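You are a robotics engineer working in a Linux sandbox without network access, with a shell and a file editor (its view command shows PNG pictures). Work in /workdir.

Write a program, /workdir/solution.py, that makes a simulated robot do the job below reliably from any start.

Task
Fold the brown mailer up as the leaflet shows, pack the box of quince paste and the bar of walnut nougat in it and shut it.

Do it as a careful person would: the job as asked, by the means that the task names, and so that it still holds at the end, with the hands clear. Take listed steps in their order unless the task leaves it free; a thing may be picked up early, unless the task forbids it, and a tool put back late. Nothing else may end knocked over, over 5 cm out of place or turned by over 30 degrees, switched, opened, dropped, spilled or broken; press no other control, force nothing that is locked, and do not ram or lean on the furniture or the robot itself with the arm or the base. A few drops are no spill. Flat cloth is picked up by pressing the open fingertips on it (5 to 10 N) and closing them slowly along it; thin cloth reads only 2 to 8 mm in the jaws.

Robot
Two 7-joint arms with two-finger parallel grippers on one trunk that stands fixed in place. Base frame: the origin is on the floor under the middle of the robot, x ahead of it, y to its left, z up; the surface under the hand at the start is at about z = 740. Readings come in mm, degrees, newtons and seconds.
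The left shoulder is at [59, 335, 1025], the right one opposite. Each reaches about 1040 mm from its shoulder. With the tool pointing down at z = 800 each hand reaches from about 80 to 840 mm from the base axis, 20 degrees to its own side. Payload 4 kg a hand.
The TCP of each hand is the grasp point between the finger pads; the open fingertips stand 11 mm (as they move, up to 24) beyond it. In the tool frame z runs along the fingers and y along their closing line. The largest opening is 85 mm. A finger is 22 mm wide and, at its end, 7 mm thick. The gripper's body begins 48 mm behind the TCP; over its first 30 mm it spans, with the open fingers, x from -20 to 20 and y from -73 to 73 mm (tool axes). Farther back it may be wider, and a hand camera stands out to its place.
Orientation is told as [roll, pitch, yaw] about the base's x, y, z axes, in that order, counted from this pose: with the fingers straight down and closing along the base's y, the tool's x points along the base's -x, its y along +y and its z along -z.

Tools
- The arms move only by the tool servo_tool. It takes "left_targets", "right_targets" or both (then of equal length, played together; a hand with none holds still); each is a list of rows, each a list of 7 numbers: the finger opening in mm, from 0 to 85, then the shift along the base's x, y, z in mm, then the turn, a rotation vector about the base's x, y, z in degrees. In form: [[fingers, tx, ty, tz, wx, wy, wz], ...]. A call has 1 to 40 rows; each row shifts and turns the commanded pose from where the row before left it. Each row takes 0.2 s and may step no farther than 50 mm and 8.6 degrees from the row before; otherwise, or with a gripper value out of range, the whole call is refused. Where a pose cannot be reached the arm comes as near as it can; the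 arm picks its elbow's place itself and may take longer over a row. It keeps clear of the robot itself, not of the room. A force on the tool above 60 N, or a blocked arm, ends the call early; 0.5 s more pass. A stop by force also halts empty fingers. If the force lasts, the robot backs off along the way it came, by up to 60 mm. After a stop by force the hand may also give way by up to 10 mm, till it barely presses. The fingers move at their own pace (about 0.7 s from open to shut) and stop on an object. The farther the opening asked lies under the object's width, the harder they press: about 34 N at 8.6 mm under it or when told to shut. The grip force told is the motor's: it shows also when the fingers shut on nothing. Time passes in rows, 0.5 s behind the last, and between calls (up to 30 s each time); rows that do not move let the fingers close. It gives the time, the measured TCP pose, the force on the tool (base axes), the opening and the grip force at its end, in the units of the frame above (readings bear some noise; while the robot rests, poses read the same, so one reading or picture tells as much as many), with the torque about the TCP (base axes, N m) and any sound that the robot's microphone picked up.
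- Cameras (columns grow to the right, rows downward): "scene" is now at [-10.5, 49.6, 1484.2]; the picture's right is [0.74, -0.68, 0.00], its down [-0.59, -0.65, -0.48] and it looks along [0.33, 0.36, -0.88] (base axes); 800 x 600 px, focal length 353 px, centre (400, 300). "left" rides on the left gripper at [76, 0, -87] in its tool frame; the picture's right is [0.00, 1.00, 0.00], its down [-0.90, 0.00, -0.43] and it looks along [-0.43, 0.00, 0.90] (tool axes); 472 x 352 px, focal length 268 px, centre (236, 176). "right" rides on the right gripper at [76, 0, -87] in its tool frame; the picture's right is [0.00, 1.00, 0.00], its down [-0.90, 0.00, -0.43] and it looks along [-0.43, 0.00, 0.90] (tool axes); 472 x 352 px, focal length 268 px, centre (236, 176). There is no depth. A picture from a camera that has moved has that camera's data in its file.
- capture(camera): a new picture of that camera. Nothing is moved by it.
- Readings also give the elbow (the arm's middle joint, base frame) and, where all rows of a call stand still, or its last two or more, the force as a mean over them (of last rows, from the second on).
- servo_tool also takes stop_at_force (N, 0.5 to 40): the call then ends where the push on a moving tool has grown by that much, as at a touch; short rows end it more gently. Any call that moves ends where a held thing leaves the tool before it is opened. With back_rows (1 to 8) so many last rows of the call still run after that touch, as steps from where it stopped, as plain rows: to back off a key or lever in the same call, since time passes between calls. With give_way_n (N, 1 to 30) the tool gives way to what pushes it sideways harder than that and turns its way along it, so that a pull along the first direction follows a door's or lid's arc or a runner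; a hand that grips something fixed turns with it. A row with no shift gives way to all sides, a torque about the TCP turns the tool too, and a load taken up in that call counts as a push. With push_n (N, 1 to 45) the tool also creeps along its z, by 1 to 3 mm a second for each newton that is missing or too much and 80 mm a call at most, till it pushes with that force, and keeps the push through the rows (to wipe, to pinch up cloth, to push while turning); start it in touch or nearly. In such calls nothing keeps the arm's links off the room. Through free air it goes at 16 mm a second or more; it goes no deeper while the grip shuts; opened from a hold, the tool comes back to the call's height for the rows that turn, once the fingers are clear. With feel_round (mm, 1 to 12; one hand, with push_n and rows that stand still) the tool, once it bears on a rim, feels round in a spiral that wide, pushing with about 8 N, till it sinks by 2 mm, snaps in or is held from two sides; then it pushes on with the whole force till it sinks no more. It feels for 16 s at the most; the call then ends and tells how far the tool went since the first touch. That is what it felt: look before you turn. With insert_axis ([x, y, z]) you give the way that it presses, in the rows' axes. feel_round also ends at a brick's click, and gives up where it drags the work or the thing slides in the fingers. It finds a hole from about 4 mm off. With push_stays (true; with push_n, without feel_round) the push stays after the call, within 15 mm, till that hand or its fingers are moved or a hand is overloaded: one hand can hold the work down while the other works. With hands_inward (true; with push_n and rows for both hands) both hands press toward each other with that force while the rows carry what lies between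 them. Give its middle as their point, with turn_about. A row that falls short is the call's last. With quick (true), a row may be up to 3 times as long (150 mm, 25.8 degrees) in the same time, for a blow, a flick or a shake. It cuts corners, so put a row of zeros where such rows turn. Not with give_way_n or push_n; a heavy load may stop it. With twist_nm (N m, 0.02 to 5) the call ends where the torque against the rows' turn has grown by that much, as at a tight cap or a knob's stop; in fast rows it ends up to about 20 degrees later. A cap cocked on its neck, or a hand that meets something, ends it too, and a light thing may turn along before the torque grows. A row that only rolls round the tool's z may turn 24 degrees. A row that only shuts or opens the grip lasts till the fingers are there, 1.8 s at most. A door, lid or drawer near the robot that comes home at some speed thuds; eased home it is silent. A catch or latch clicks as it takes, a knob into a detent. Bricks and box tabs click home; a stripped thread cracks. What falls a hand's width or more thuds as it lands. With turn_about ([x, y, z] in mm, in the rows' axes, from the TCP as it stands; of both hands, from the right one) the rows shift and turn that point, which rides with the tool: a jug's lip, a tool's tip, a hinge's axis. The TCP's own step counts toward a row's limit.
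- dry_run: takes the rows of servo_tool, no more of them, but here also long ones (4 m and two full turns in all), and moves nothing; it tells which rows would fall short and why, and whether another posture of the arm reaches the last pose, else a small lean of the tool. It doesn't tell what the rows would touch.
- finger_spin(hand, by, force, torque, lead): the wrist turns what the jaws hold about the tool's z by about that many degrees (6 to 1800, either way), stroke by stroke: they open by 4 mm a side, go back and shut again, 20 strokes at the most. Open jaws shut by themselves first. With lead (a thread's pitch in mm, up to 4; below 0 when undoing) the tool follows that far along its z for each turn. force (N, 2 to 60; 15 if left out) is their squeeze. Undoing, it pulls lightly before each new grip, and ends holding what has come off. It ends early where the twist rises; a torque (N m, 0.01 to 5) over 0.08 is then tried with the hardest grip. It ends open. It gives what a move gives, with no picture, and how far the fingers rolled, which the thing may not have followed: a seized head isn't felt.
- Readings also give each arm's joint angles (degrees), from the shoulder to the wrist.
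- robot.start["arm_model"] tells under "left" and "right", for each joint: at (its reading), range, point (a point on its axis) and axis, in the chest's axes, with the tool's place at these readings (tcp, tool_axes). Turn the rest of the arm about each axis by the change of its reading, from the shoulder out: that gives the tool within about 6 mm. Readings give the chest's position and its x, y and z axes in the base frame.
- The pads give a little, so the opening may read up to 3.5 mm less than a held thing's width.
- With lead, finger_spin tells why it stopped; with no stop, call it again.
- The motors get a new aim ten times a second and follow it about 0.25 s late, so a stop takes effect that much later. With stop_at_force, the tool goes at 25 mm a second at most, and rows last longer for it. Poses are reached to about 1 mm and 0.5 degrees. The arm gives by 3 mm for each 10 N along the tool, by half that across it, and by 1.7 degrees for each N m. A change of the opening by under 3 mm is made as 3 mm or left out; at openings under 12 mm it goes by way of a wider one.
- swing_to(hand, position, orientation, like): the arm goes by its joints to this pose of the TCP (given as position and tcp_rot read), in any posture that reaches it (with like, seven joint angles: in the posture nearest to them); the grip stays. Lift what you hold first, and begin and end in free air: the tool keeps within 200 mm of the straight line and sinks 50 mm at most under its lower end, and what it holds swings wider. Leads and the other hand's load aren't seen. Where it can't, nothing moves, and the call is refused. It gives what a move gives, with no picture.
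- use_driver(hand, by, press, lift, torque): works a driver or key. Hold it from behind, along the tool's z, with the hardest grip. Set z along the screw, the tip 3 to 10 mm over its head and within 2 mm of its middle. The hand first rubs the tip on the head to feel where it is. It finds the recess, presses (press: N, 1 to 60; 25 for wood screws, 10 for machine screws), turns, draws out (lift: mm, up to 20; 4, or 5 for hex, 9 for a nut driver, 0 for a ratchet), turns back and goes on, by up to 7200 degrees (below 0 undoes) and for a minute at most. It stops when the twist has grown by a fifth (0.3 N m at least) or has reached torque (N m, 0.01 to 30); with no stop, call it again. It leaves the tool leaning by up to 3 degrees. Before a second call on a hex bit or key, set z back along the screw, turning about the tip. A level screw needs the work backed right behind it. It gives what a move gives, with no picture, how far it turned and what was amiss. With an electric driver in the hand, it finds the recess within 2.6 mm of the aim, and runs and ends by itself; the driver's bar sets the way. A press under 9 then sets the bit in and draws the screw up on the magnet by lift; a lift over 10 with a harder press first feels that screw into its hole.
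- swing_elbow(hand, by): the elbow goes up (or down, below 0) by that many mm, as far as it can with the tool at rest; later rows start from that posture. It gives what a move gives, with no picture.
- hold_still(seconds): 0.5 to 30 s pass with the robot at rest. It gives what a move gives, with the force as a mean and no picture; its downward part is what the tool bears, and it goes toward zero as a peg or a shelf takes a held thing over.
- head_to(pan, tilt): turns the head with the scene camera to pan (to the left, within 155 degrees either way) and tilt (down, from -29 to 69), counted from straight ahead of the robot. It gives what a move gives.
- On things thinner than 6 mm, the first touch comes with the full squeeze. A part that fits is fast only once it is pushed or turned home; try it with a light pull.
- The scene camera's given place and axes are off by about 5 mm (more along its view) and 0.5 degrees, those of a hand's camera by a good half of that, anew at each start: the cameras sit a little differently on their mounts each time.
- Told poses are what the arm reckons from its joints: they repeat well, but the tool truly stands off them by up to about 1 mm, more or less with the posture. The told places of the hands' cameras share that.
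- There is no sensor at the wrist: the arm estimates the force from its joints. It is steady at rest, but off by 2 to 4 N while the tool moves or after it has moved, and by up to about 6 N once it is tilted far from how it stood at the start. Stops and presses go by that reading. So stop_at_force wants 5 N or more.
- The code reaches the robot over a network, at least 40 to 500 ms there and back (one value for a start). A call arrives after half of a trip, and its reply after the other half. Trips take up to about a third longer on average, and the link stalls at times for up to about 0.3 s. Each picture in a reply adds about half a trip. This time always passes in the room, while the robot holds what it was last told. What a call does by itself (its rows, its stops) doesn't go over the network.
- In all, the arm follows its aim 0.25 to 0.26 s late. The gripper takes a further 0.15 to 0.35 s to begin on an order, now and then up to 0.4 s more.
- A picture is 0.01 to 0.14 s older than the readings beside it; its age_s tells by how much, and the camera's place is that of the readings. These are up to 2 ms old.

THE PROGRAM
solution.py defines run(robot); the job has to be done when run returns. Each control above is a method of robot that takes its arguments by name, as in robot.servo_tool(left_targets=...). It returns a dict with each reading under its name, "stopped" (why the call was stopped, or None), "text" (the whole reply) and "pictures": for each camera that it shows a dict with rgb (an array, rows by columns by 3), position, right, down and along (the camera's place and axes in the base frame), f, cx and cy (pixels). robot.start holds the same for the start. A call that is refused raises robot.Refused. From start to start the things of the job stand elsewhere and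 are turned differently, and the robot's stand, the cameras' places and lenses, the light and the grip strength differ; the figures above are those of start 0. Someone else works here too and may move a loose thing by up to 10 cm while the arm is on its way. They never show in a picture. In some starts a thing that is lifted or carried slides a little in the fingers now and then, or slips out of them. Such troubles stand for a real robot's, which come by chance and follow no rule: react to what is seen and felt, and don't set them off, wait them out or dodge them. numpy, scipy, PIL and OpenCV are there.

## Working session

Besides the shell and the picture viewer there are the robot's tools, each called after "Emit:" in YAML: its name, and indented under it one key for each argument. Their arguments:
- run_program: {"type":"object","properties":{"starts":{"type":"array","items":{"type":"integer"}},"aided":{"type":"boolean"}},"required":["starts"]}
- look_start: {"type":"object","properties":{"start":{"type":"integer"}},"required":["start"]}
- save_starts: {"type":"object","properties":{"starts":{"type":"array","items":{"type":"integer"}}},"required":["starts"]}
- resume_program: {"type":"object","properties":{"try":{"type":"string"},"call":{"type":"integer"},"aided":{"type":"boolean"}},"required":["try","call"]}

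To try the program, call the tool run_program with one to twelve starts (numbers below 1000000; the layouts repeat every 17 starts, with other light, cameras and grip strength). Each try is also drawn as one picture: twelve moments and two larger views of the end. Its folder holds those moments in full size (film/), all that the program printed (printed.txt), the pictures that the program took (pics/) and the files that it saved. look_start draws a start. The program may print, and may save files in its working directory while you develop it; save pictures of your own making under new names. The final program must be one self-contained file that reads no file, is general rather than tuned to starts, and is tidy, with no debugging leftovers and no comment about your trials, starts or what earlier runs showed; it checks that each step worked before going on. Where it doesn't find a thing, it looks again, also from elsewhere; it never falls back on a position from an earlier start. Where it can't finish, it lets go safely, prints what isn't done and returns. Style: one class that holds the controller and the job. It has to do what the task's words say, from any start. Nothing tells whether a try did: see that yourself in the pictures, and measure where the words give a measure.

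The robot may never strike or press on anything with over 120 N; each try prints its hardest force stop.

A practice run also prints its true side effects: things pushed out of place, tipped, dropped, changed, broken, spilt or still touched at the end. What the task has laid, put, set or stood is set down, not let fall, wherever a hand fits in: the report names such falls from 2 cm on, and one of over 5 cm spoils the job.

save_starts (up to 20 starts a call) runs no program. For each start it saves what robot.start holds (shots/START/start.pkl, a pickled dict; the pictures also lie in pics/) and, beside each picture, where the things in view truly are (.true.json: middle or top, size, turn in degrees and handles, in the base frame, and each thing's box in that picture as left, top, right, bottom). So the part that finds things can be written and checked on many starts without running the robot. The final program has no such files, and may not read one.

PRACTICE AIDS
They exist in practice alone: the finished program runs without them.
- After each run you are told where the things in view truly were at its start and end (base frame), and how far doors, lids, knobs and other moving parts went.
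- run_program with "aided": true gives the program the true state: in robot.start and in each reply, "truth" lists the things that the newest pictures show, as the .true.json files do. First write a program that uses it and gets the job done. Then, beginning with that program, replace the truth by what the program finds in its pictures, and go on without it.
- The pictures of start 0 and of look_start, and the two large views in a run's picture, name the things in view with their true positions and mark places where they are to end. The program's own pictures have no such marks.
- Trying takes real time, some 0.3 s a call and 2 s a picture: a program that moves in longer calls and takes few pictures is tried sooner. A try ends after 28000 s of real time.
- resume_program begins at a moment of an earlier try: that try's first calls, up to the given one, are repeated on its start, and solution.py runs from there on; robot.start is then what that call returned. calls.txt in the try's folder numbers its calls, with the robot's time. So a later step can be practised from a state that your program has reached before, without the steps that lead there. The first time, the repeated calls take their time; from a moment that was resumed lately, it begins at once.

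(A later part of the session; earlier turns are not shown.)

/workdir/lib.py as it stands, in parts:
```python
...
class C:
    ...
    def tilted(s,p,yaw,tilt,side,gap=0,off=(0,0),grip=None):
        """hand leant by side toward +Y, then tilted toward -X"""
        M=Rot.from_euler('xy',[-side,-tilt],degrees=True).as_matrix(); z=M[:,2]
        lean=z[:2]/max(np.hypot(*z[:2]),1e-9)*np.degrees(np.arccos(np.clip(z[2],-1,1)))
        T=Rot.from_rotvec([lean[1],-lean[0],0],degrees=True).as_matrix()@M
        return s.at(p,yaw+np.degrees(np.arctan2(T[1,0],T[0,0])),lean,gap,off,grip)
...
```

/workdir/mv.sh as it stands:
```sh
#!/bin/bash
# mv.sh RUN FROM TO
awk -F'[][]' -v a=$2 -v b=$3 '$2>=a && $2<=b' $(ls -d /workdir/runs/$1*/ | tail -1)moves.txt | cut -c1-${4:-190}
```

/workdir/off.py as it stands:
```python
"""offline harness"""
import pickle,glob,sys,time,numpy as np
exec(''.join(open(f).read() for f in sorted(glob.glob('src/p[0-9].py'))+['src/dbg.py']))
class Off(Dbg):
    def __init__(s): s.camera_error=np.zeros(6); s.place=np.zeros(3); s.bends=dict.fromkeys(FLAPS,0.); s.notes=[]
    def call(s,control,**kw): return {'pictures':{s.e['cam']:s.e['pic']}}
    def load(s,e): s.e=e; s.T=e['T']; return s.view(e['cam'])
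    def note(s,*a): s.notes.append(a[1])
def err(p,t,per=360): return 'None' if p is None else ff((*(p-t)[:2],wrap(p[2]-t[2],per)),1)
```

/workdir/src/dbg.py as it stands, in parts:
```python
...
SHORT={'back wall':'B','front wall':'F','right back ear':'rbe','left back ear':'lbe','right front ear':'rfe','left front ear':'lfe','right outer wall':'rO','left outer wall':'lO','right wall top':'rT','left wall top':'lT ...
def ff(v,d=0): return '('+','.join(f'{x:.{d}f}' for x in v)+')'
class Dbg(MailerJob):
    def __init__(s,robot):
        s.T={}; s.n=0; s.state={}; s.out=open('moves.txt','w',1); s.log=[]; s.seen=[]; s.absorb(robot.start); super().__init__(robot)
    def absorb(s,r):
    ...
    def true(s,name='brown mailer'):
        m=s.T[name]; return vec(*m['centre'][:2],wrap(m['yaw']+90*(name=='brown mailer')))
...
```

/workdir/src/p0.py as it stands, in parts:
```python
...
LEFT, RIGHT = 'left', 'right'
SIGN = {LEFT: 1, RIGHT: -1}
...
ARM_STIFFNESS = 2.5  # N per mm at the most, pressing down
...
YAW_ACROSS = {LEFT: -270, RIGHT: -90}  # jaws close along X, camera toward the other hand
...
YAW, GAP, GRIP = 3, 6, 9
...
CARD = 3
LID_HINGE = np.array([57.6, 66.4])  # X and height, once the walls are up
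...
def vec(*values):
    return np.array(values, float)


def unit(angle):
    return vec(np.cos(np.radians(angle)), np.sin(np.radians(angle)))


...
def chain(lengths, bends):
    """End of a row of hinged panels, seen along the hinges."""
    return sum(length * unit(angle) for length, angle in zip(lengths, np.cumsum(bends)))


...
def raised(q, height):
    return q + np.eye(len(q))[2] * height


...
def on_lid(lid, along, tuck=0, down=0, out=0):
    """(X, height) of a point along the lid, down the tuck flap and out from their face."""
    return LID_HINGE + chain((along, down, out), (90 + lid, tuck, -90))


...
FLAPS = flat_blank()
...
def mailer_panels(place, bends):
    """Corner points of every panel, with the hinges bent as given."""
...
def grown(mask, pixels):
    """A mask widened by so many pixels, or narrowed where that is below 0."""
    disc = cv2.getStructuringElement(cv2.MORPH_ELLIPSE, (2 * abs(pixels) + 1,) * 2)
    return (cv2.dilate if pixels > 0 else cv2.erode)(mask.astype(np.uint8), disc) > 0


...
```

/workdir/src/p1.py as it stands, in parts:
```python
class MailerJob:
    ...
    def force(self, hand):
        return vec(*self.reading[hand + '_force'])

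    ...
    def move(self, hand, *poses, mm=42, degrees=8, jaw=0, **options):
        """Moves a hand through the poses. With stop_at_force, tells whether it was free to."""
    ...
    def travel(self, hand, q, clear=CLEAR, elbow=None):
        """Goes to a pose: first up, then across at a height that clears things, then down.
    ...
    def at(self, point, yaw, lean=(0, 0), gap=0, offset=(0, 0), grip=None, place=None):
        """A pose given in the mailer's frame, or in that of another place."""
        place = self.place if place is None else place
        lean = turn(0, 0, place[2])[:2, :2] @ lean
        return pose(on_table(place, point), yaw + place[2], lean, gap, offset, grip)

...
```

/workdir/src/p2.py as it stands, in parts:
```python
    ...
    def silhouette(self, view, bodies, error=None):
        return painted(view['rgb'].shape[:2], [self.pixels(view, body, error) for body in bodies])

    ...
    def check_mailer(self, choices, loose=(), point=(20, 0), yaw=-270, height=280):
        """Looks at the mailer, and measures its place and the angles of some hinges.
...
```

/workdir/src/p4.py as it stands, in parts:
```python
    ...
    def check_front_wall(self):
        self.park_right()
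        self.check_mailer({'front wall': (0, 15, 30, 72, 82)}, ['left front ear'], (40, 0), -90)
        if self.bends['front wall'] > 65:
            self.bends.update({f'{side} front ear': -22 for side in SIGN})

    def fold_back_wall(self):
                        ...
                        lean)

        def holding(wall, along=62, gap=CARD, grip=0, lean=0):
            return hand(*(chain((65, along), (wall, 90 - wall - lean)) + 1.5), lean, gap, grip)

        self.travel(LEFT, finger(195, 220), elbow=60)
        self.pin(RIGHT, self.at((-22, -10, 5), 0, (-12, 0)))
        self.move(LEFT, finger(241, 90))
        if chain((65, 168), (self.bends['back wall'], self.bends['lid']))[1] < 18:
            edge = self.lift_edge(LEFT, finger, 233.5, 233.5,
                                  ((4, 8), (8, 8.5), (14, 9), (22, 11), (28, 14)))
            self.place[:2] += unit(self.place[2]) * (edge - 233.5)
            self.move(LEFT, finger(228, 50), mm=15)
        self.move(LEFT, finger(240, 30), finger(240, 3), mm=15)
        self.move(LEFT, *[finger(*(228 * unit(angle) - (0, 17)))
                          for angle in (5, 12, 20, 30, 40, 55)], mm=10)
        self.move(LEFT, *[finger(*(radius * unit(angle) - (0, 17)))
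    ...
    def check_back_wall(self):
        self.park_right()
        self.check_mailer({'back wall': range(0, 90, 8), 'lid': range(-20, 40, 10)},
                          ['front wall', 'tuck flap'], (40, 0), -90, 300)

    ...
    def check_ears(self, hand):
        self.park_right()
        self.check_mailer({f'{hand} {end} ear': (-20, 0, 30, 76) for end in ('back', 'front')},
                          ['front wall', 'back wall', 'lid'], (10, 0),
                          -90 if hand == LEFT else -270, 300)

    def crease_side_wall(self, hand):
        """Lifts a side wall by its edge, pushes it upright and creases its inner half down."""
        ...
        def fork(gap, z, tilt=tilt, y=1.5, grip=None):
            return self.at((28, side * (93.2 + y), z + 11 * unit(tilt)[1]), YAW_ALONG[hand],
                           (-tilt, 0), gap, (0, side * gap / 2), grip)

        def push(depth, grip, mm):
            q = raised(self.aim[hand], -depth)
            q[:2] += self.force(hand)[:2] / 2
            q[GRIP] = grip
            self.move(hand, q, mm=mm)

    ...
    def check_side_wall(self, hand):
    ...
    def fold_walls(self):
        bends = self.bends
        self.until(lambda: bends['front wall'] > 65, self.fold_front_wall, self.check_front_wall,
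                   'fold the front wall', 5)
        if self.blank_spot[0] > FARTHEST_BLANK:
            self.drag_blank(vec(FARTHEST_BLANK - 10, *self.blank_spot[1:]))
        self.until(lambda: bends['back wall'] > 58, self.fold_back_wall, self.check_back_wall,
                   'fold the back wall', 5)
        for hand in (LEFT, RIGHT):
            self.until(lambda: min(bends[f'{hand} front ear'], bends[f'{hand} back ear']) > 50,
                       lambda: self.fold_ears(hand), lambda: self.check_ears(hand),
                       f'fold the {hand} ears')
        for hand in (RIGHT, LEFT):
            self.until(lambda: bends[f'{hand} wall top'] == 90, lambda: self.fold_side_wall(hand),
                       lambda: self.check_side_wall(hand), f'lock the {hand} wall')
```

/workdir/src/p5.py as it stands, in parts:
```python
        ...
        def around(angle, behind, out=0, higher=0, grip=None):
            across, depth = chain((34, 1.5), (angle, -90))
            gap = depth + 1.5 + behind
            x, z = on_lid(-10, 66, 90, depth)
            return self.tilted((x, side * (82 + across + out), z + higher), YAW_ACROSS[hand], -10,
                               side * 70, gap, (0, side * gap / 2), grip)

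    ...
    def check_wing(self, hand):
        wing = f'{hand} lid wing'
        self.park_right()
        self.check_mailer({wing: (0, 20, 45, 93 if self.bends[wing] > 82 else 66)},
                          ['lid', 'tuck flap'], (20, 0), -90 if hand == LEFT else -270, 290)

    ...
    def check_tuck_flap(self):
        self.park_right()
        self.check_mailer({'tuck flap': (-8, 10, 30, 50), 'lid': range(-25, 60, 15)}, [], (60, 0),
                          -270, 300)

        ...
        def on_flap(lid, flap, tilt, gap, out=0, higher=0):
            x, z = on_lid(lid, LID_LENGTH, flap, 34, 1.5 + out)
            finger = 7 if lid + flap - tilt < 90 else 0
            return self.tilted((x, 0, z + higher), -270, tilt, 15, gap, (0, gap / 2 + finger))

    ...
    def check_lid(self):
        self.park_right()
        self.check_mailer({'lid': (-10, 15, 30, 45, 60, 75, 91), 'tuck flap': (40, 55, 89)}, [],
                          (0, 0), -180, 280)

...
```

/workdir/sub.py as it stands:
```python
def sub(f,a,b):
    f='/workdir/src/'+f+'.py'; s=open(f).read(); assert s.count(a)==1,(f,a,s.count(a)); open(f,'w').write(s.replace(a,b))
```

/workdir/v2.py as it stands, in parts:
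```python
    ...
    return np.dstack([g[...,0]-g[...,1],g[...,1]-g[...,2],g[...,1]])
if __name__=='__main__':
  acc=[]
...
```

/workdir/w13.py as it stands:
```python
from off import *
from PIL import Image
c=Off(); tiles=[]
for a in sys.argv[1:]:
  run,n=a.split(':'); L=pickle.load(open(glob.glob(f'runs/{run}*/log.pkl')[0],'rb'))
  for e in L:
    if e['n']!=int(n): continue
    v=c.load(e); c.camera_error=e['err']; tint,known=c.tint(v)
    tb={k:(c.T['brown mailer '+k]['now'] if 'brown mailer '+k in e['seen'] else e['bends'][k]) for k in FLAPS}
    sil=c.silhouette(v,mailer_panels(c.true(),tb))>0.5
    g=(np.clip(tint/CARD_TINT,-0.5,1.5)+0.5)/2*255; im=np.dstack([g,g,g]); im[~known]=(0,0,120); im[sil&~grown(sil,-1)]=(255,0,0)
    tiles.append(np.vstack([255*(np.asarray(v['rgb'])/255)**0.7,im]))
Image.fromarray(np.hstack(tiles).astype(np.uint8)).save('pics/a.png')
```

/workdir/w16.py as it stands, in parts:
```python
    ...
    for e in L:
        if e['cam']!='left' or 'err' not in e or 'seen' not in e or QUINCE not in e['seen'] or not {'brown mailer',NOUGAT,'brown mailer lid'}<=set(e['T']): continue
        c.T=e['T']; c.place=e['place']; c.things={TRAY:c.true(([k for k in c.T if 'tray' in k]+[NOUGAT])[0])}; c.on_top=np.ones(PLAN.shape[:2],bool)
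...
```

```bash
cd /workdir && cat > w18.py <<'P'
"""replay the mailer checks of logged runs"""
from off import *
from multiprocessing import Pool
import os
cv2.setNumThreads(1)
def one(d):
    c=Off(); c.park_right=lambda:None; res=[]
    L={e['n']:e for e in pickle.load(open(d+'log.pkl','rb'))}; what=None
    for l in open(d+'moves.txt'):
        n=int(l[1:l.index(']')])
        if '] ---- ' in l: what=l.split('---- ')[1].strip()
        if '] check |' not in l or what is None or n not in L: continue
        e=L[n]; v=c.load(e); c.camera_error=e['err']; c.look=lambda *a:v; c.place=e['place'].copy(); c.bends=dict(e['bends'])
        hand=LEFT if 'left' in what else RIGHT; c.clicked=c.bends[f'{hand} wall top']==90; c.notes=[]
        if 'front wall' in what: k='F'; c.check_front_wall()
        elif 'back wall' in what: k='B'; c.check_back_wall()
        elif 'ears' in what: k='E'+hand[0]; c.check_ears(hand)
        elif 'lock' in what: k='S'+hand[0]+'?'*(not c.clicked); c.check_side_wall(hand)
        elif 'pack' in what: k='P'; c.check_mailer({}, ['lid'], (0, 0))
        elif 'wing' in what: k='W'+hand[0]; c.check_wing(hand)
        elif 'tuck' in what and c.T['brown mailer lid']['now']<60: k='T'; c.check_tuck_flap()
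        else: k='L'; c.check_lid()
        dd=c.true()-c.place; hs={SHORT[h]:c.bends[h]-c.T['brown mailer '+h]['now'] for h in c.notes[-1] if 'brown mailer '+h in e['seen']}
        res.append((d[5:-1],n,k,dd,hs,c.notes[0]))
    return res
if __name__=='__main__':
    D=sorted(d for a in sys.argv[1:] for d in glob.glob(f'runs/{a}*/') if os.path.exists(d+'log.pkl'))
    R=sum(Pool(2).map(one,D,1),[])
    for k in dict.fromkeys(r[2] for r in R):
        Q=[r for r in R if r[2]==k]; A=np.array([r[3] for r in Q]); H={h:[r[4][h] for r in Q if h in r[4]] for r in Q for h in r[4]}
        print(k,len(Q),'mean',ff(A.mean(0),1),'sd',ff(A.std(0),1),'max',ff(abs(A).max(0),1),' '.join(f'{h}{np.mean(x):+.0f}/{np.abs(x).max():.0f}' for h,x in H.items()),f'bare{max(r[5] for r in Q):.2f}')
    for r in R:
        if (abs(r[3])>(4,4,1.8)).any() or r[5]>0.12: print('  ',r[0],r[1],r[2],ff(r[3],1),{h:round(x) for h,x in r[4].items()},f'{r[5]:.2f}')
P
export OMP_NUM_THREADS=1; time python w18.py 09[4-8]
```

```text
F 10 mean (0.3,-0.5,-0.2) sd (0.7,0.9,0.4) max (1.8,2.5,1.0) F+1/3 lfe-4/9 bare0.14
B 10 mean (-0.8,-0.7,-0.3) sd (0.9,0.9,0.4) max (2.0,3.2,0.9) B+1/7 L-1/21 F+2/6 T-1/4 bare0.06
El 9 mean (-0.6,-0.6,-0.5) sd (0.3,0.8,0.4) max (1.2,2.6,1.1) lbe-0/2 lfe-3/6 F+1/2 B+1/2 L+0/4 bare0.09
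Er 9 mean (-0.6,1.7,0.1) sd (0.7,0.4,0.3) max (1.7,2.0,0.7) rbe-1/3 rfe-5/7 F+1/2 B+0/1 L+1/3 bare0.04
Sr? 3 mean (-480.1,-834.4,-74.2) sd (2.8,31.1,3.7) max (483.9,874.2,78.8) rO-27/40 F-9/11 B-20/22 L+1/1 bare1.00
Sr 8 mean (-1.5,1.1,0.0) sd (1.2,0.9,0.5) max (4.2,2.4,1.0) L-1/7 T+3/15 bare0.07
Sl? 6 mean (-35.0,18.2,7.8) sd (49.5,18.2,9.9) max (131.5,47.5,24.7) F+3/16 B+15/41 L-4/11 lO+16/36 bare0.45
Sl 7 mean (-5.8,1.2,0.5) sd (8.2,1.1,1.0) max (25.7,2.5,2.4) L+4/32 T+4/19 bare0.04
P 15 mean (-2.5,1.8,0.1) sd (1.3,0.5,0.4) max (4.9,2.4,0.9) L-1/2 bare0.03
Wl 5 mean (1.3,0.3,-0.8) sd (0.7,1.1,0.3) max (2.5,1.8,1.4) lW-0/1 L-2/3 T+5/7 bare0.24
Wr 5 mean (0.7,0.7,-0.0) sd (0.6,0.3,0.4) max (1.5,1.1,0.6) rW-0/1 L-2/3 T+7/9 bare0.07
T 5 mean (-0.9,1.9,0.2) sd (0.9,0.9,0.4) max (1.9,3.2,0.7) T-2/3 L+1/2 bare0.06
L 11 mean (-0.2,0.5,-0.4) sd (1.0,0.5,0.8) max (2.4,1.1,1.7) L+1/4 T-3/33 bare0.11
   094_start3 224 Sr? (-477.3,-798.1,-74.1) {'rO': -30, 'F': -11, 'B': -20, 'L': 1} 1.00
   094_start3 230 Sr? (-479.0,-831.0,-78.8) {'rO': -11, 'F': -7, 'B': -19, 'L': 1} 0.32
   094_start3 236 Sr? (-483.9,-874.2,-69.7) {'rO': -40, 'F': -10, 'B': -22, 'L': 0} 0.03
   095_start4 325 Wl (2.5,0.7,-0.5) {'lW': 0, 'L': -2, 'T': 6} 0.24
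   096_start3 364 Wl (1.2,1.4,-0.7) {'lW': -1, 'L': -1, 'T': 2} 0.20
   096_start4 326 Wl (1.4,0.9,-1.4) {'lW': 0, 'L': -3, 'T': 7} 0.23
   097_start2 345 Wl (0.4,0.1,-0.9) {'lW': 0, 'L': -2, 'T': 6} 0.13
   097_start5 290 P (-4.7,2.4,0.2) {'L': 1} 0.01
   097_start5 342 P (-4.9,2.3,0.2) {'L': 1} 0.00
   097_start8 80 F (0.1,-1.2,-0.2) {'F': 0, 'lfe': -6} 0.14
   097_start8 214 Sr (-4.2,-0.8,-1.0) {'L': 7, 'T': 15} 0.04
   097_start8 264 Sl? (-7.3,47.5,4.9) {'lO': -5, 'F': -3, 'B': 33, 'L': -11} 0.04
   097_start8 279 Sl? (-131.5,18.8,17.7) {'F': 1, 'B': 41, 'L': 1} 0.45
   097_start8 291 Sl? (-68.7,36.6,24.7) {'lO': 36, 'F': 16, 'L': -11} 0.10
   098_start8 263 Sl (-25.7,-1.2,2.4) {'L': 32, 'T': 19} 0.04
real	0m21.373s
user	0m36.926s
sys	0m0.876s
```

```bash
cd /workdir && python - <<'P'
from sub import sub
sub('p2','''        return yellow - 2 * red, grown(grown(grown(wood, 1), -1), -2)''','''        shaded_card = (yellow > 0.15) & (yellow < 0.75) & (yellow > 1.5 * red) & (light > -2.4)
        return yellow - 2 * red, grown(grown(grown(wood | shaded_card, 1), -1), -2)''')
sub('p4',"self.check_mailer({'lid': (-20, -10)}, ['tuck flap'], (10, 0), -270, 300)","self.check_mailer({'lid': range(-45, 0, 8)}, ['tuck flap'], (10, 0), -270, 300)")
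P
export OMP_NUM_THREADS=1; python w18.py 09[5-8]; python w13.py 097_start8:214 098:263 097_start5:290 096_start4:326
```

```text
F 8 mean (0.2,-0.5,-0.1) sd (0.6,0.9,0.4) max (1.1,2.5,1.0) F+1/2 lfe-4/9 bare0.14
B 8 mean (-0.6,-0.8,-0.3) sd (0.8,0.9,0.5) max (1.7,3.0,0.9) B+1/7 L-1/20 F+2/6 T-1/4 bare0.06
El 7 mean (-0.5,-0.3,-0.5) sd (0.2,1.0,0.4) max (0.7,2.2,1.1) lbe+1/2 lfe-3/5 F+1/2 B+1/2 L-0/3 bare0.11
Er 7 mean (-0.3,1.3,0.1) sd (0.6,0.4,0.3) max (1.3,1.9,0.5) rbe+0/2 rfe-4/5 F+2/2 B+0/1 L-0/3 bare0.06
Sr 7 mean (0.1,0.9,0.2) sd (0.6,0.8,0.5) max (1.3,1.6,0.8) L-5/6 T+4/5 bare0.07
Sl 7 mean (-1.0,1.3,0.2) sd (1.6,1.1,0.6) max (3.8,2.4,1.0) L-1/5 T+3/11 bare0.05
P 15 mean (-0.1,1.9,-0.0) sd (1.1,0.4,0.5) max (2.3,2.5,1.0) L-3/4 bare0.04
Wl 5 mean (0.6,0.3,-0.7) sd (0.8,1.0,0.3) max (2.0,1.6,1.3) lW-0/1 L-2/3 T+6/7 bare0.19
Wr 5 mean (-0.3,1.2,-0.2) sd (0.6,0.3,0.4) max (1.5,1.5,0.7) rW-0/1 L-0/1 T+4/5 bare0.07
T 5 mean (-0.9,1.3,0.1) sd (0.7,0.7,0.4) max (1.8,2.5,0.6) T-2/4 L+1/2 bare0.06
L 11 mean (0.0,0.5,-0.3) sd (0.6,0.6,0.7) max (1.0,1.1,1.4) L+1/4 T-3/34 bare0.13
Sl? 3 mean (-42.3,26.6,10.1) sd (28.9,21.4,10.8) max (78.0,44.1,24.3) lO+15/29 F-2/30 B+31/34 L-5/10 bare0.30
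   095_start4 325 Wl (2.0,0.6,-0.4) {'lW': 0, 'L': -2, 'T': 6} 0.19
   096_start3 364 Wl (0.8,1.5,-0.6) {'lW': -1, 'L': -1, 'T': 3} 0.17
   096_start4 326 Wl (0.8,0.7,-1.3) {'lW': 0, 'L': -3, 'T': 7} 0.18
   097_start2 428 L (0.2,0.6,-0.4) {'L': 0, 'T': 0} 0.13
   097_start8 80 F (0.1,-1.2,-0.3) {'F': 1, 'lfe': -6} 0.14
   097_start8 264 Sl? (-7.2,44.1,7.8) {'lO': 0, 'F': 4, 'B': 34, 'L': -10} 0.05
   097_start8 279 Sl? (-41.8,-3.6,-1.8) {'F': -30, 'B': 28, 'L': 4} 0.30
   097_start8 291 Sl? (-78.0,39.3,24.3) {'lO': 29, 'F': 19, 'L': -9} 0.10
```

View /workdir/pics/a.png

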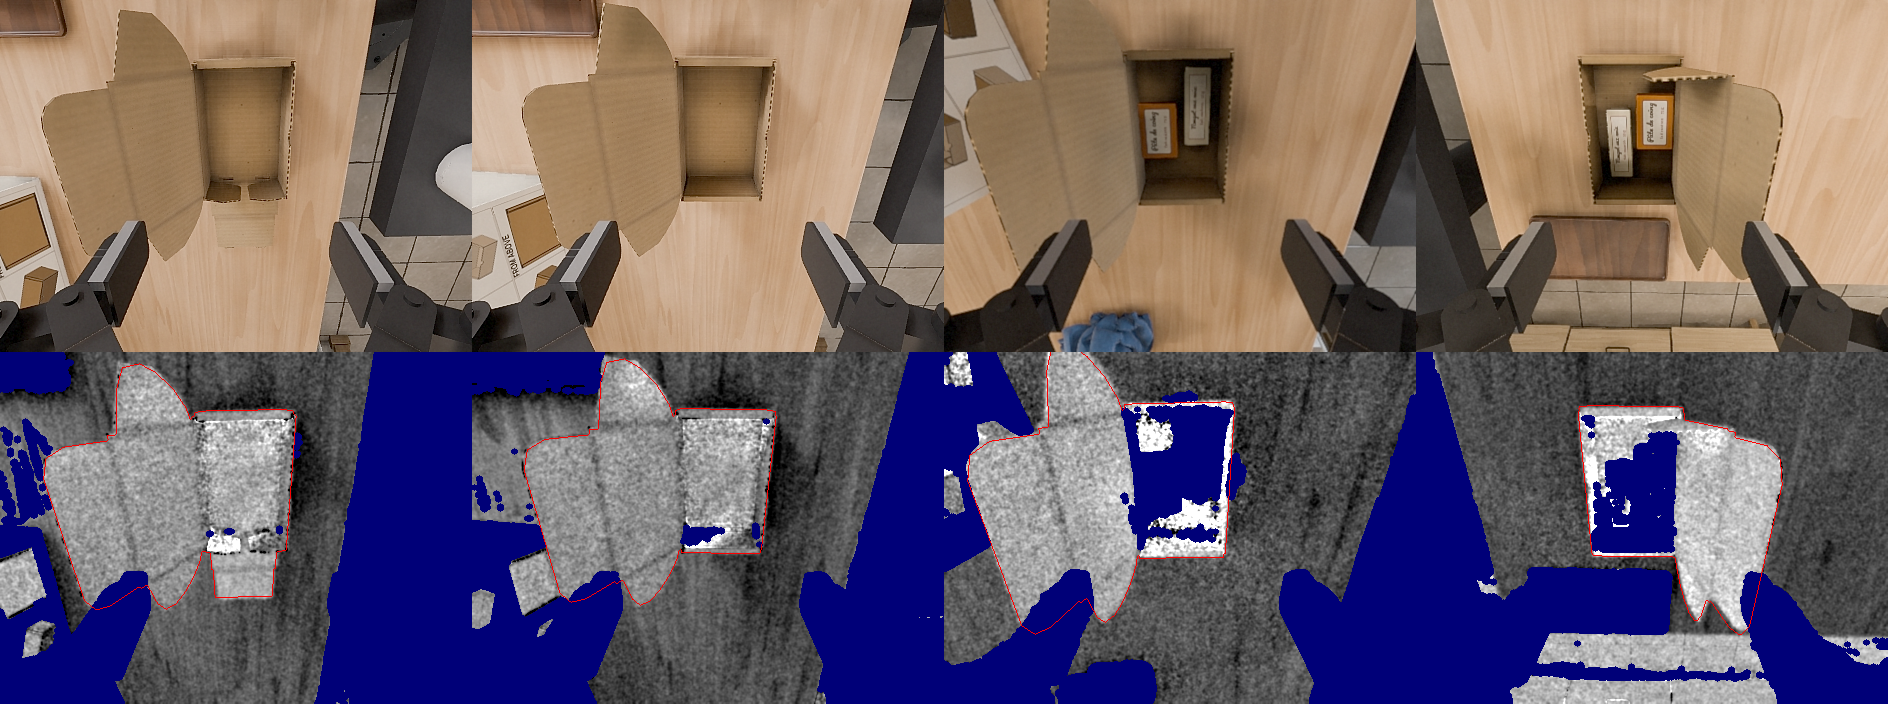

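```bash
cd /workdir && python - <<'P'
from sub import sub
sub('p5','''        def holding(angle, gap=CARD, grip=0, back=0, lean=20):
            out = vec(-unit(angle)[1], side * unit(angle)[0])
            point = (LID_HINGE[0] + back, side * 82) + 33 * out
            return self.at((*point, 131), YAW_ACROSS[hand] + side * angle, lean * out, gap,
                           grip=grip)

        self.travel(hand, raised(holding(0, 70, 70, 18), 110), 0)
        self.move(hand, holding(0, 70, 70, 18), mm=25)
''','''        def holding(angle, gap=CARD, grip=0, lid=0, lean=20):
            out = vec(-unit(angle)[1], side * unit(angle)[0])
            x, z = on_lid(lid, 65)
            return self.at((*((x, side * 82) + 33 * out), z), YAW_ACROSS[hand] + side * angle,
                           lean * out, gap, grip=grip)

        astride = holding(0, 70, 70, self.bends['lid'] + 3)
        self.travel(hand, raised(astride, 115), 0)
        self.move(hand, astride, mm=25)
''')
sub('p5','holding(72, 40, 40, 8)','holding(72, 40, 40, -7)')
sub('p5','''        def around(angle, behind, out=0, higher=0, grip=None):
            across, depth = chain((34, 1.5), (angle, -90))
            gap = depth + 1.5 + behind
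            x, z = on_lid(-10, 66, 90, depth)
            return self.tilted((x, side * (82 + across + out), z + higher), YAW_ACROSS[hand], -10,
                               side * 70, gap, (0, side * gap / 2), grip)

        self.travel(hand, around(66, 12, 70, 70), 0)
        self.move(hand, around(66, 12, 20))
        self.move(hand, around(66, 12), around(85, 12), around(102, 10), around(120, 6),
''','''        def around(angle, behind, out=0, higher=0, grip=None, lid=-10):
            across, depth = chain((34, 1.5), (angle, -90))
            gap = depth + 1.5 + behind
            x, z = on_lid(lid, 66, 90, depth)
            return self.tilted((x, side * (82 + across + out), z + higher), YAW_ACROSS[hand], -10,
                               side * 70, gap, (0, side * gap / 2), grip)

        lid = min(self.bends['lid'] + 7, -10)
        self.travel(hand, around(66, 12, 70, 70, lid=lid), 0)
        self.move(hand, around(66, 12, 20, lid=lid))
        self.move(hand, around(66, 12, lid=lid), around(85, 12), around(102, 10), around(120, 6),
''')
sub('p5','''        self.travel(LEFT, on_flap(-8, 45, 0, 60, 10, 60))
        self.move(LEFT, on_flap(-8, 45, 0, 60, 10), mm=25)
''','''        self.travel(LEFT, on_flap(self.bends['lid'], 45, 0, 60, 10, 60))
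        self.move(LEFT, on_flap(self.bends['lid'], 45, 0, 60, 10), mm=25)
''')
sub('p4','''        def push(depth, grip, mm):
            q = raised(self.aim[hand], -depth)
            q[:2] += self.force(hand)[:2] / 2
            q[GRIP] = grip
            self.move(hand, q, mm=mm)
''','''        def push(grip):
            for _ in range(9):
                depth = np.clip((47 - self.force(hand)[2]) / ARM_STIFFNESS, 1, 5)
                q = raised(self.aim[hand], -depth)
                q[:2] += self.force(hand)[:2] / 2
                q[GRIP] = grip
                self.move(hand, q, mm=depth / 3)
                if self.force(hand)[2] > 37:
                    return
''')
sub('p4','''        for _ in range(9):
            push(5, 8.3, 2)
            if self.clicked or self.force(hand)[2] > 38:
                break
        for grip in (13, 5, 13, 5, 13):  # the tabs find their slots as the jaws work the wall
            push(1, grip, 0.4)
            if self.clicked and grip == 13:
                push(np.clip((48 - self.force(hand)[2]) / ARM_STIFFNESS, 0, 4), grip, 1)
                break
''','''        for grip in (8.3, 13, 5, 13, 5, 13):  # the tabs find their slots as the jaws work the wall
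            push(grip)
            if self.clicked and grip == 13:
                break
''')
sub('p4','''        self.move(hand, fork(26, 6, 15), mm=2, jaw=3)
        self.move(hand, fork(14, 7, 15), mm=2, jaw=2)
''','''        self.move(hand, fork(26, 6, 15), fork(14, 7, 15), mm=2, jaw=2.5)
''')
sub('p4','''        self.move(hand, fork(31, 46, 10), fork(31, 34, 15), fork(40, 8, 15), mm=5, jaw=4, degrees=5)
''','''        self.move(hand, fork(33, 46, 10), fork(38, 25, 15), fork(38, 8, 15), mm=5, jaw=4, degrees=5)
''')
sub('p4','''        self.crease_side_wall(hand)
        if hand == RIGHT:
''','''        if self.bends[f'{hand} outer wall'] < 25:
            self.crease_side_wall(hand)
        if hand == RIGHT:
''')
sub('p4','''            self.check_mailer({f'{hand} outer wall': range(0, 81, 10)},
                              ['front wall', 'back wall', 'lid'], (10, SIGN[hand] * 60), -270, 300)
''','''            inner = self.bends[f'{hand} inner wall']
            self.check_mailer({f'{hand} outer wall': range(0, 81, 10), 'lid': range(-45, 0, 8),
                               f'{hand} inner wall': (inner / 3, inner, 2 * inner)},
                              ['front wall', 'back wall'] if hand == RIGHT else [],
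                              (10, SIGN[hand] * 20), -90 if hand == LEFT else -270, 320)
''')
P
export OMP_NUM_THREADS=1; python w18.py 097_start8 | tail -4; ./mk all
```

```text
   097_start8 80 F (0.1,-1.2,-0.3) {'F': 1, 'lfe': -6} 0.14
   097_start8 264 Sl? (-1.9,6.5,-0.6) {'lO': 2, 'L': -7, 'lI': 52} 0.03
   097_start8 279 Sl? (-20.3,-3.5,-9.2) {'L': -10, 'lI': 52} 0.28
   097_start8 291 Sl? (-44.8,60.8,21.9) {'lO': 24, 'L': -12, 'lI': 52} 0.07
```

Emit:
run_program:
  starts: [8,5]
  aided: true

```text
start 8: the program ran to its end; ended at 1430 s after 494 calls; force stops 1, the hardest at 89 N; side effects: none; picture: runs/099_start8/film.png
truly, at the start (base frame, mm): brown mailer middle [438.0, 686.0, 741.0], turned -93.0 degrees; box of quince paste middle [569.0, 423.0, 753.0], turned -93.0 degrees; brown mailer inside top [442.0, 686.0, 743.0], turned -93.0 degrees; bar of walnut nougat middle [576.0, 299.0, 753.0], turned -82.0 degrees; brown mailer right outer wall middle [432.0, 560.0, 741.0], turned to -0.0 degrees (shut 90.0, open 0.0); brown mailer right back ear middle [520.0, 567.0, 741.0], turned to 0.0 degrees (shut 90.0, open 0.0); brown mailer right wall top middle [431.0, 524.0, 741.0], turned to 0.0 degrees (shut 90.0, open 0.0); brown mailer right inner wall middle [429.0, 489.0, 741.0], turned to 0.0 degrees (shut 90.0, open 0.0); brown mailer right front ear middle [345.0, 575.0, 741.0], turned to -0.0 degrees (shut 90.0, open 0.0); brown mailer right lid wing middle [610.0, 571.0, 741.0], turned to 0.0 degrees (shut 90.0, open 0.0); brown mailer back wall middle [528.0, 682.0, 741.0], turned to -0.0 degrees (shut 90.0, open 0.0); brown mailer front wall middle [350.0, 690.0, 741.0], turned to 0.0 degrees (shut 90.0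, open 0.0); brown mailer lid middle [615.0, 677.0, 741.0], turned to -0.0 degrees (shut 90.0, open 0.0); walnut sweets tray middle [573.0, 355.0, 746.0], turned -177.0 degrees; brown mailer left back ear middle [532.0, 796.0, 741.0], turned to 0.0 degrees (shut 90.0, open 0.0); brown mailer tuck flap middle [698.0, 673.0, 741.0], turned to -0.0 degrees (shut 90.0, open 0.0)
truly, at the end (base frame, mm): walnut sweets tray middle [568.0, 356.0, 746.0], turned -177.0 degrees; brown mailer right wall top middle [472.0, 551.0, 807.0], turned to 88.4 degrees (shut 90.0, open 0.0); brown mailer right outer wall middle [473.0, 547.0, 774.0], turned to 89.6 degrees (shut 90.0, open 0.0); brown mailer right lid wing middle [471.0, 560.0, 783.0], turned to 92.0 degrees (shut 90.0, open 0.0); brown mailer lid middle [462.0, 640.0, 807.0], turned to 88.5 degrees (shut 90.0, open 0.0); mailer leaflet middle [867.0, 532.0, 873.0], turned -94.0 degrees; brown mailer back wall middle [517.0, 647.0, 774.0], turned to 90.8 degrees (shut 90.0, open 0.0); brown mailer tuck flap middle [408.0, 634.0, 779.0], turned to 91.1 degrees (shut 90.0, open 0.0); brown mailer front wall middle [405.0, 633.0, 774.0], turned to 89.5 degrees (shut 90.0, open 0.0)
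truly, parts that move: brown mailer right outer wall turns from 90 (shut) to 0 (open) degrees: -0 at the start, -0 to 99.1 on the way, 89.6 at the end; brown mailer right back ear turns from 90 (shut) to 0 (open) degrees: 0 at the start, -15 to 151.3 on the way, 89.5 at the end; brown mailer right wall top turns from 90 (shut) to 0 (open) degrees: 0 at the start, 0 to 99.2 on the way, 88.4 at the end; brown mailer right inner wall turns from 90 (shut) to 0 (open) degrees: 0 at the start, 0 to 109.7 on the way, 91 at the end; brown mailer right front ear turns from 90 (shut) to 0 (open) degrees: -0 at the start, -41.4 to 160.2 on the way, 89.5 at the end; brown mailer right lid wing turns from 90 (shut) to 0 (open) degrees: 0 at the start, -41.4 to 172 on the way, 92 at the end; brown mailer back wall turns from 90 (shut) to 0 (open) degrees: -0 at the start, -0 to 142.6 on the way, 90.8 at the end; brown mailer front wall turns from 90 (shut) to 0 (open) degrees: 0 at the start, 0 to 151.3 on the way, 89.5 at the end
[12] spots | d(-1,6,0) (254.0,-26.0,407.0,245.0,0.0)
[65] calibrated | d(0.2,-0.9,0.8) (-0.5,-6.4,-6.7,-0.3,-0.0,0.1)
[288] quince paste err(-1.2,-2.6,0.1) at(-122,-195,13) tilt0
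[303] quince paste err(-0.2,0.6,0.3) at(22,8,12) tilt0
[306] walnut nougat err(0.9,-0.2,-0.7) at(3,-192,13) tilt0
[308] walnut nougat err(2.4,-0.2,-0.6) at(3,-192,13) tilt0
[321] quince paste err(-1.3,0.6,-0.1) at(26,8,12) tilt0
[321] walnut nougat err(0.1,-0.3,-0.4) at(-22,-19,12) tilt0
A try to fold the right wing broke off: the left wall is not where it was seen
[370] RETRY fold the right wing
A try to fold the right wing broke off: the left wall is not where it was seen
[382] RETRY fold the right wing
[417] crease_tuck_flap:1307 r(103.4,-116.2,6.0) F(-3,-2,5) g56.9/2.7 | d(-3,-7,-8)  !!stopped in row 26 (right hand): the force on the tool passed its limit at 89 N (the readin
A try to fold the tuck flap broke off: stopped in row 26 (right hand): the force on the tool passed its limit at 89 N (the readings are from after the stop); the commanded pose is now the measured one
[427] RETRY fold the tuck flap
The mailer is folded up, packed and shut.

start 5: the program ran to its end; ended at 1086 s after 411 calls; force stops 0; side effects: none; picture: runs/099_start5/film.png
truly, at the start (base frame, mm): brown mailer middle [368.0, 281.0, 741.0], turned -101.0 degrees; box of quince paste middle [404.0, -133.0, 753.0], turned -89.0 degrees; brown mailer inside top [372.0, 280.0, 743.0], turned -101.0 degrees; bar of walnut nougat middle [418.0, -256.0, 753.0], turned -78.0 degrees; brown mailer left back ear middle [476.0, 377.0, 741.0], turned to 0.0 degrees (shut 90.0, open 0.0); brown mailer left wall top middle [399.0, 440.0, 741.0], turned to 0.0 degrees (shut 90.0, open 0.0); brown mailer left outer wall middle [392.0, 405.0, 741.0], turned to -0.0 degrees (shut 90.0, open 0.0); brown mailer left inner wall middle [406.0, 475.0, 741.0], turned to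 0.0 degrees (shut 90.0, open 0.0); brown mailer right inner wall middle [331.0, 88.0, 741.0], turned to 0.0 degrees (shut 90.0, open 0.0); brown mailer left lid wing middle [562.0, 352.0, 741.0], turned to 0.0 degrees (shut 90.0, open 0.0); brown mailer right wall top middle [338.0, 122.0, 741.0], turned to 0.0 degrees (shut 90.0, open 0.0); brown mailer back wall middle [456.0, 264.0, 741.0], turned to -0.0 degrees (shut 90.0, open 0.0); walnut sweets tray middle [412.0, -201.0, 746.0], turned -173.0 degrees; brown mailer left front ear middle [304.0, 411.0, 741.0], turned to -0.0 degrees (shut 90.0, open 0.0); brown mailer lid middle [542.0, 248.0, 741.0], turned to -0.0 degrees (shut 90.0, open 0.0); brown mailer right outer wall middle [344.0, 157.0, 741.0], turned to -0.0 degrees (shut 90.0, open 0.0)
truly, at the end (base frame, mm): walnut sweets tray middle [411.0, -200.0, 746.0], turned -174.0 degrees; brown mailer right wall top middle [492.0, 149.0, 806.0], turned to 91.0 degrees (shut 90.0, open 0.0); brown mailer right outer wall middle [492.0, 146.0, 774.0], turned to 89.6 degrees (shut 90.0, open 0.0); brown mailer right lid wing middle [494.0, 159.0, 780.0], turned to 93.4 degrees (shut 90.0, open 0.0)
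truly, parts that move: brown mailer left back ear turns from 90 (shut) to 0 (open) degrees: 0 at the start, -17.5 to 150.7 on the way, 89.5 at the end; brown mailer left wall top turns from 90 (shut) to 0 (open) degrees: 0 at the start, 0 to 99 on the way, 93.3 at the end; brown mailer left outer wall turns from 90 (shut) to 0 (open) degrees: -0 at the start, -0 to 90.4 on the way, 89.6 at the end; brown mailer left inner wall turns from 90 (shut) to 0 (open) degrees: 0 at the start, 0 to 102.1 on the way, 86.1 at the end; brown mailer right inner wall turns from 90 (shut) to 0 (open) degrees: 0 at the start, 0 to 123 on the way, 88.3 at the end; brown mailer left lid wing turns from 90 (shut) to 0 (open) degrees: 0 at the start, -5.4 to 172 on the way, 92.9 at the end; brown mailer right wall top turns from 90 (shut) to 0 (open) degrees: 0 at the start, 0 to 94 on the way, 91 at the end; brown mailer back wall turns from 90 (shut) to 0 (open) degrees: -0 at the start, -0 to 143.6 on the way, 90.9 at the end
[10] spots | d(-3,1,-0) (206.0,-798.0,349.0,245.0,0.0)
[37] calibrated | d(0.7,1.0,-0.1) (-2.3,-2.6,1.1,-0.3,-0.0,0.1)
[261] quince paste err(-0.5,-1.0,-0.3) at(-123,-259,13) tilt0
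[274] quince paste err(-0.9,0.7,1.1) at(28,7,12) tilt0
[277] walnut nougat err(-0.3,-0.4,-0.1) at(2,-261,13) tilt0
[279] walnut nougat err(-1.3,-0.1,-0.2) at(2,-261,13) tilt0
[290] quince paste err(-1.5,0.1,-0.3) at(30,8,12) tilt0
[290] walnut nougat err(-0.5,-1.9,0.2) at(-23,-24,12) tilt0
The mailer is folded up, packed and shut.
```

```bash
cd /workdir && ./mv.sh 099_start8 318 430 175 | grep -v "park_right\|swing\|let_go\|look:\|withdraw" | uniq | sed -E 's/ [rl][TI][0-9]+//g' | head -75; python w13.py 099_start8:321 099_start8:355 099_start8:356 099_start8:357 099_start8:370 099_start8:382
```

```text
[318] set_down:1176 l(-22.4,-21.7,27.3) F(-2,-3,2) g40.6/0.0 | d(-5,-1,3) L-28
[319] set_down:1177 l(-22.2,-21.4,116.5) F(-1,-1,0) g41.0/0.1 | d(-5,-1,3) L-28
[321] check | d(-4.3,-0.6,2.8) L-28 SEEN L-32
[321] quince paste err(-1.3,0.6,-0.1) at(26,8,12) tilt0
[321] walnut nougat err(0.1,-0.3,-0.4) at(-22,-19,12) tilt0
[321] ---- shut the lid
[321] ---- fold the left wing
[322] fold_wing:1268 l(-21.2,200.0,269.7) F(-1,0,0) g0.0/16.9 | d(-4,-1,3) L-28
[324] hold_wall:1060 r(-35.7,-89.2,111.0) F(0,1,0) g30.0/0.0 | d(-4,-1,3) L-28
[325] hold_wall:1061 r(-36.2,-88.9,31.0) F(0,0,4) g30.0/0.7 | d(-4,-1,3) L-28
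[326] hold_wall:1062 r(-36.0,-90.2,30.4) F(-0,-1,3) g9.8/22.6 | d(-0,-1,-0) L-28
[327] hold_wall:1068 r(-34.0,-86.7,30.5) F(-8,-8,29) g9.8/22.4 | d(2,3,-0) L-28
[328] roll_wing:1233 l(89.7,116.8,237.8) F(0,-2,1) g71.0/0.1 | d(-1,0,-0) L-28
[329] roll_wing:1234 l(90.4,116.4,122.6) F(-0,-2,0) g71.0/0.1 | d(-1,0,-0) L-28
[330] roll_wing:1235 l(59.0,116.1,130.9) F(-0,-1,-1) g3.1/18.3 | d(1,0,-0)
[331] roll_wing:1238 l(35.0,61.7,132.5) F(-2,-1,4) g3.5/18.4 | d(1,2,1) L-4 lW131
[332] roll_wing:1240 l(27.0,93.6,131.1) F(-2,-0,-0) g2.7/17.8 | d(2,1,-0) lW72
[333] roll_wing:1242 l(35.4,93.1,250.5) F(-2,-2,-0) g40.2/0.0 | d(3,1,-0) L-10 lW67
[335] pinch_wing:1256 l(58.1,166.9,209.0) F(-1,-2,-0) g44.1/0.1 | d(2,2,-0) L-10 lW67
[336] pinch_wing:1257 l(58.6,117.1,138.8) F(-0,-2,-2) g44.1/0.0 | d(3,2,-0) lW67
[337] pinch_wing:1258 l(54.2,53.5,134.1) F(1,1,-1) g16.0/1.8 | d(3,2,-0) L-9 lW158
[338] pinch_wing:1260 l(64.4,50.6,133.4) F(2,2,-0) g7.4/14.3 | d(3,2,-0) L-11 lW172
[339] pinch_wing:1263 l(36.3,89.2,136.3) F(-0,-1,-2) g47.6/0.1 | d(3,2,-0) L-15
[340] pinch_wing:1265 l(36.2,159.4,186.9) F(-1,-2,-1) g47.6/0.0 | d(3,2,-0) L-15
[354] check | d(7.8,23.1,19.7) L-15 lW94 T-1 SEEN lW93 L-69 T-8
[354] ---- fold the right wing
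[356] fold_wing:1268 l(-20.2,200.0,269.6) F(-0,0,1) g0.0/4.3 | d(8,23,20) L-15
[358] hold_wall:1060 l(-36.2,90.0,110.4) F(-1,0,0) g30.0/0.1 | d(8,23,20) L-15
[359] hold_wall:1061 l(-32.1,92.5,41.8) F(-2,2,21) g40.6/6.2 | d(-0,6,21) B87 L-7
[360] hold_wall:1062 l(-32.5,91.5,40.0) F(-1,-1,18) g39.8/3.7 | d(-0,6,21) B86 L-4
[370] check | d(-42.0,-84.2,13.5) L-10 rW1 T-1 SEEN rW63 L-105 T-21
[370] ---- fold the right wing
[371] fold_wing:1268 l(-19.6,199.5,270.8) F(-0,-2,0) g0.0/16.8 | d(-42,-84,13) L-10
[373] hold_wall:1060 l(-36.0,90.4,109.7) F(-1,1,0) g30.0/0.1 | d(-42,-84,13) L-10
[374] hold_wall:1061 l(-36.2,90.5,29.0) F(-0,-2,2) g30.0/0.1 | d(-42,-84,13) L-10
[375] hold_wall:1062 l(-36.3,90.9,29.7) F(-1,-2,1) g0.0/18.3 | d(-42,-84,13) L-10
[382] check | d(-8.6,-2.1,-7.9) L-10 rW1 T-1 SEEN rW21 L-125 T-26
[382] ---- fold the right wing
[383] fold_wing:1268 l(-20.2,200.1,270.2) F(-1,-3,0) g0.0/18.3 | d(-9,-2,-8) L-10
[385] hold_wall:1060 l(-36.3,89.1,109.6) F(-1,-1,0) g30.0/0.1 | d(-9,-2,-8) L-10
[386] hold_wall:1061 l(-35.5,89.1,30.8) F(1,-1,2) g30.0/0.0 | d(-9,-2,-8) L-10
[387] hold_wall:1062 l(-36.5,89.9,30.9) F(-2,-2,3) g9.8/22.3 | d(2,-0,0) L-12
[388] hold_wall:1068 l(-36.2,89.8,30.8) F(-9,2,28) g9.8/22.6 | d(2,-0,0) L-12
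[389] roll_wing:1233 r(113.4,-113.8,150.9) F(0,0,4) g71.8/0.4 | d(3,-0,0) L-17
[390] roll_wing:1234 r(115.9,-117.1,33.3) F(2,-1,2) g71.0/1.4 | d(2,-0,0) L-55 rW-41
[392] roll_wing:1235 r(57.5,-114.6,132.3) F(1,0,0) g2.7/17.7 | d(9,-4,0) L-5
[393] roll_wing:1238 r(36.9,-67.3,133.0) F(3,-9,2) g3.1/17.9 | d(8,-3,-1) L-7 rW131 T-13
[394] roll_wing:1240 r(27.4,-93.9,131.7) F(3,-0,-0) g3.1/18.5 | d(8,-3,-1) L-4 rW72
[395] roll_wing:1242 r(33.9,-91.3,251.1) F(-1,0,-0) g40.2/0.0 | d(8,-2,-1) L-12 rW67
[397] pinch_wing:1256 r(129.9,-166.6,132.0) F(-0,-0,-2) g44.1/0.0 | d(8,-2,0) L-12 rW67
[398] pinch_wing:1257 r(130.7,-118.2,63.4) F(-1,-1,-1) g44.1/0.1 | d(8,-2,0) L-12 rW67
[400] pinch_wing:1258 r(54.5,-52.2,134.9) F(0,-4,-1) g16.0/1.8 | d(10,-1,0) L-14 rW160
[401] pinch_wing:1260 r(63.7,-51.3,133.0) F(0,-6,0) g7.4/15.2 | d(9,-1,0) L-15 rW172
[402] pinch_wing:1263 r(36.0,-88.3,137.4) F(0,-0,-2) g47.6/0.0 | d(9,-1,0) L-18
[403] pinch_wing:1265 r(35.8,-158.3,186.5) F(-1,-1,-2) g47.6/0.0 | d(9,-1,0) L-18
[413] check | d(-2.7,-6.6,-8.4) L-18 rW94 T-1 SEEN rW94 L-157 T-26
[413] ---- fold the tuck flap
[414] hold_rim:1287 l(-5.2,158.7,129.9) F(-2,-2,-2) g44.5/0.0 | d(-3,-7,-8) L-18
[415] hold_rim:1288 l(-5.4,89.3,76.4) F(-1,-3,-3) g44.5/0.0 | d(-3,-7,-8) L-18
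[416] hold_rim:1289 l(-5.2,88.7,67.1) F(-2,-0,24) g44.9/0.5 | d(-3,-7,-8) L-18
[417] crease_tuck_flap:1307 r(103.4,-116.2,6.0) F(-3,-2,5) g56.9/2.7 | d(-3,-7,-8)  !!stopped in row 26 (right hand): the force on the tool passed its limit at 89 N (the readi
[427] check | d(-2.6,0.0,-0.7) L-18 T-1 SEEN T16 L-21
[427] ---- fold the tuck flap
[428] hold_rim:1287 l(-5.0,159.8,129.3) F(-1,-1,-2) g44.5/0.0 | d(-3,0,-1) L-18
[429] hold_rim:1288 l(-5.2,89.3,76.3) F(-2,-1,-1) g44.5/0.0 | d(-3,0,-1) L-18
[430] hold_rim:1289 l(-5.2,88.9,67.7) F(-1,0,25) g44.5/0.0 | d(-3,0,-1) L-18
```

View /workdir/pics/a.png

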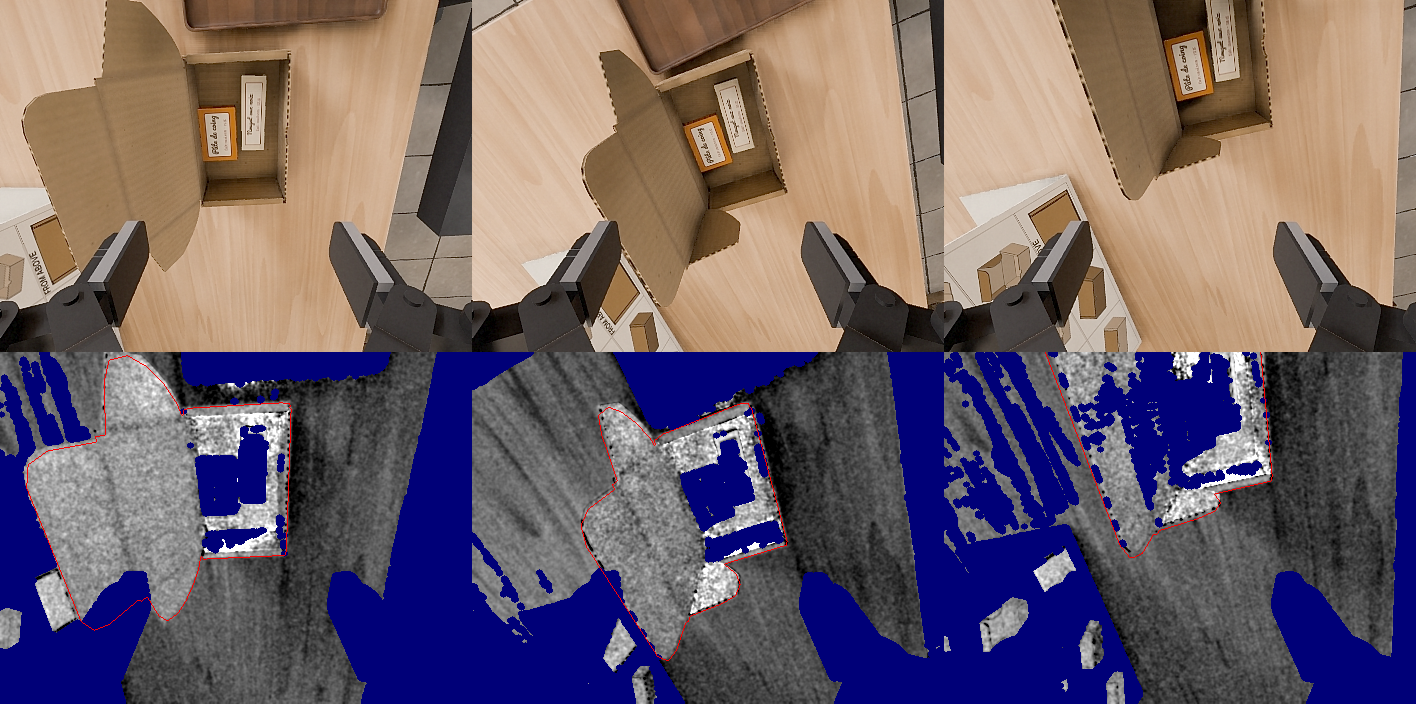

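```bash
cd /workdir && python -c "import matplotlib; print(matplotlib.__version__)"; cat > w19.py <<'P'
from off import *
from PIL import Image
c=Off(); tiles=[]
for run in sys.argv[1:]:
  L=pickle.load(open(glob.glob(f'runs/{run}*/log.pkl')[0],'rb')); H=np.zeros((2,300,300,3))
  for e in L:
    if e['cam']!='left' or 'brown mailer' not in e['seen'] or e['bends']['front wall']<1: continue
    v=c.load(e); c.camera_error=e['err']
    tb={k:(c.T['brown mailer '+k]['now'] if 'brown mailer '+k in e['seen'] else e['bends'][k]) for k in FLAPS}
    sil=c.silhouette(v,mailer_panels(c.true(),tb))>0.5
    r,y,l=v['colour']; ok=l>-1.5
    for ch,m in ((0,grown(sil,-5)&ok),(1,grown(sil,60)&~grown(sil,5)&ok)):
        H[0,...,ch]+=np.histogram2d(-y[m],r[m],300,((-0.5,0.4),(-0.3,0.3)))[0]
        H[1,...,ch]+=np.histogram2d(-(y-1.3*r)[m],l[m],300,((-0.3,0.2),(-1.5,0.6)))[0]
  im=np.clip(np.log1p(H)/6,0,1)*255; im[...,2]=im[...,1]; im[0,167,:]=im[0,:,150]=90; im[1,180]=90
  tiles.append(np.vstack(im))
Image.fromarray(np.hstack(tiles).astype(np.uint8)).save('pics/a.png')
P
python w19.py 099_start8 099_start5 097_start0 097_start2 096_start3 096_start4
```

```text
Traceback (most recent call last):
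  File "<string>", line 1, in <module>
    import matplotlib; print(matplotlib.__version__)
    ^^^^^^^^^^^^^^^^^
ModuleNotFoundError: No module named 'matplotlib'
```

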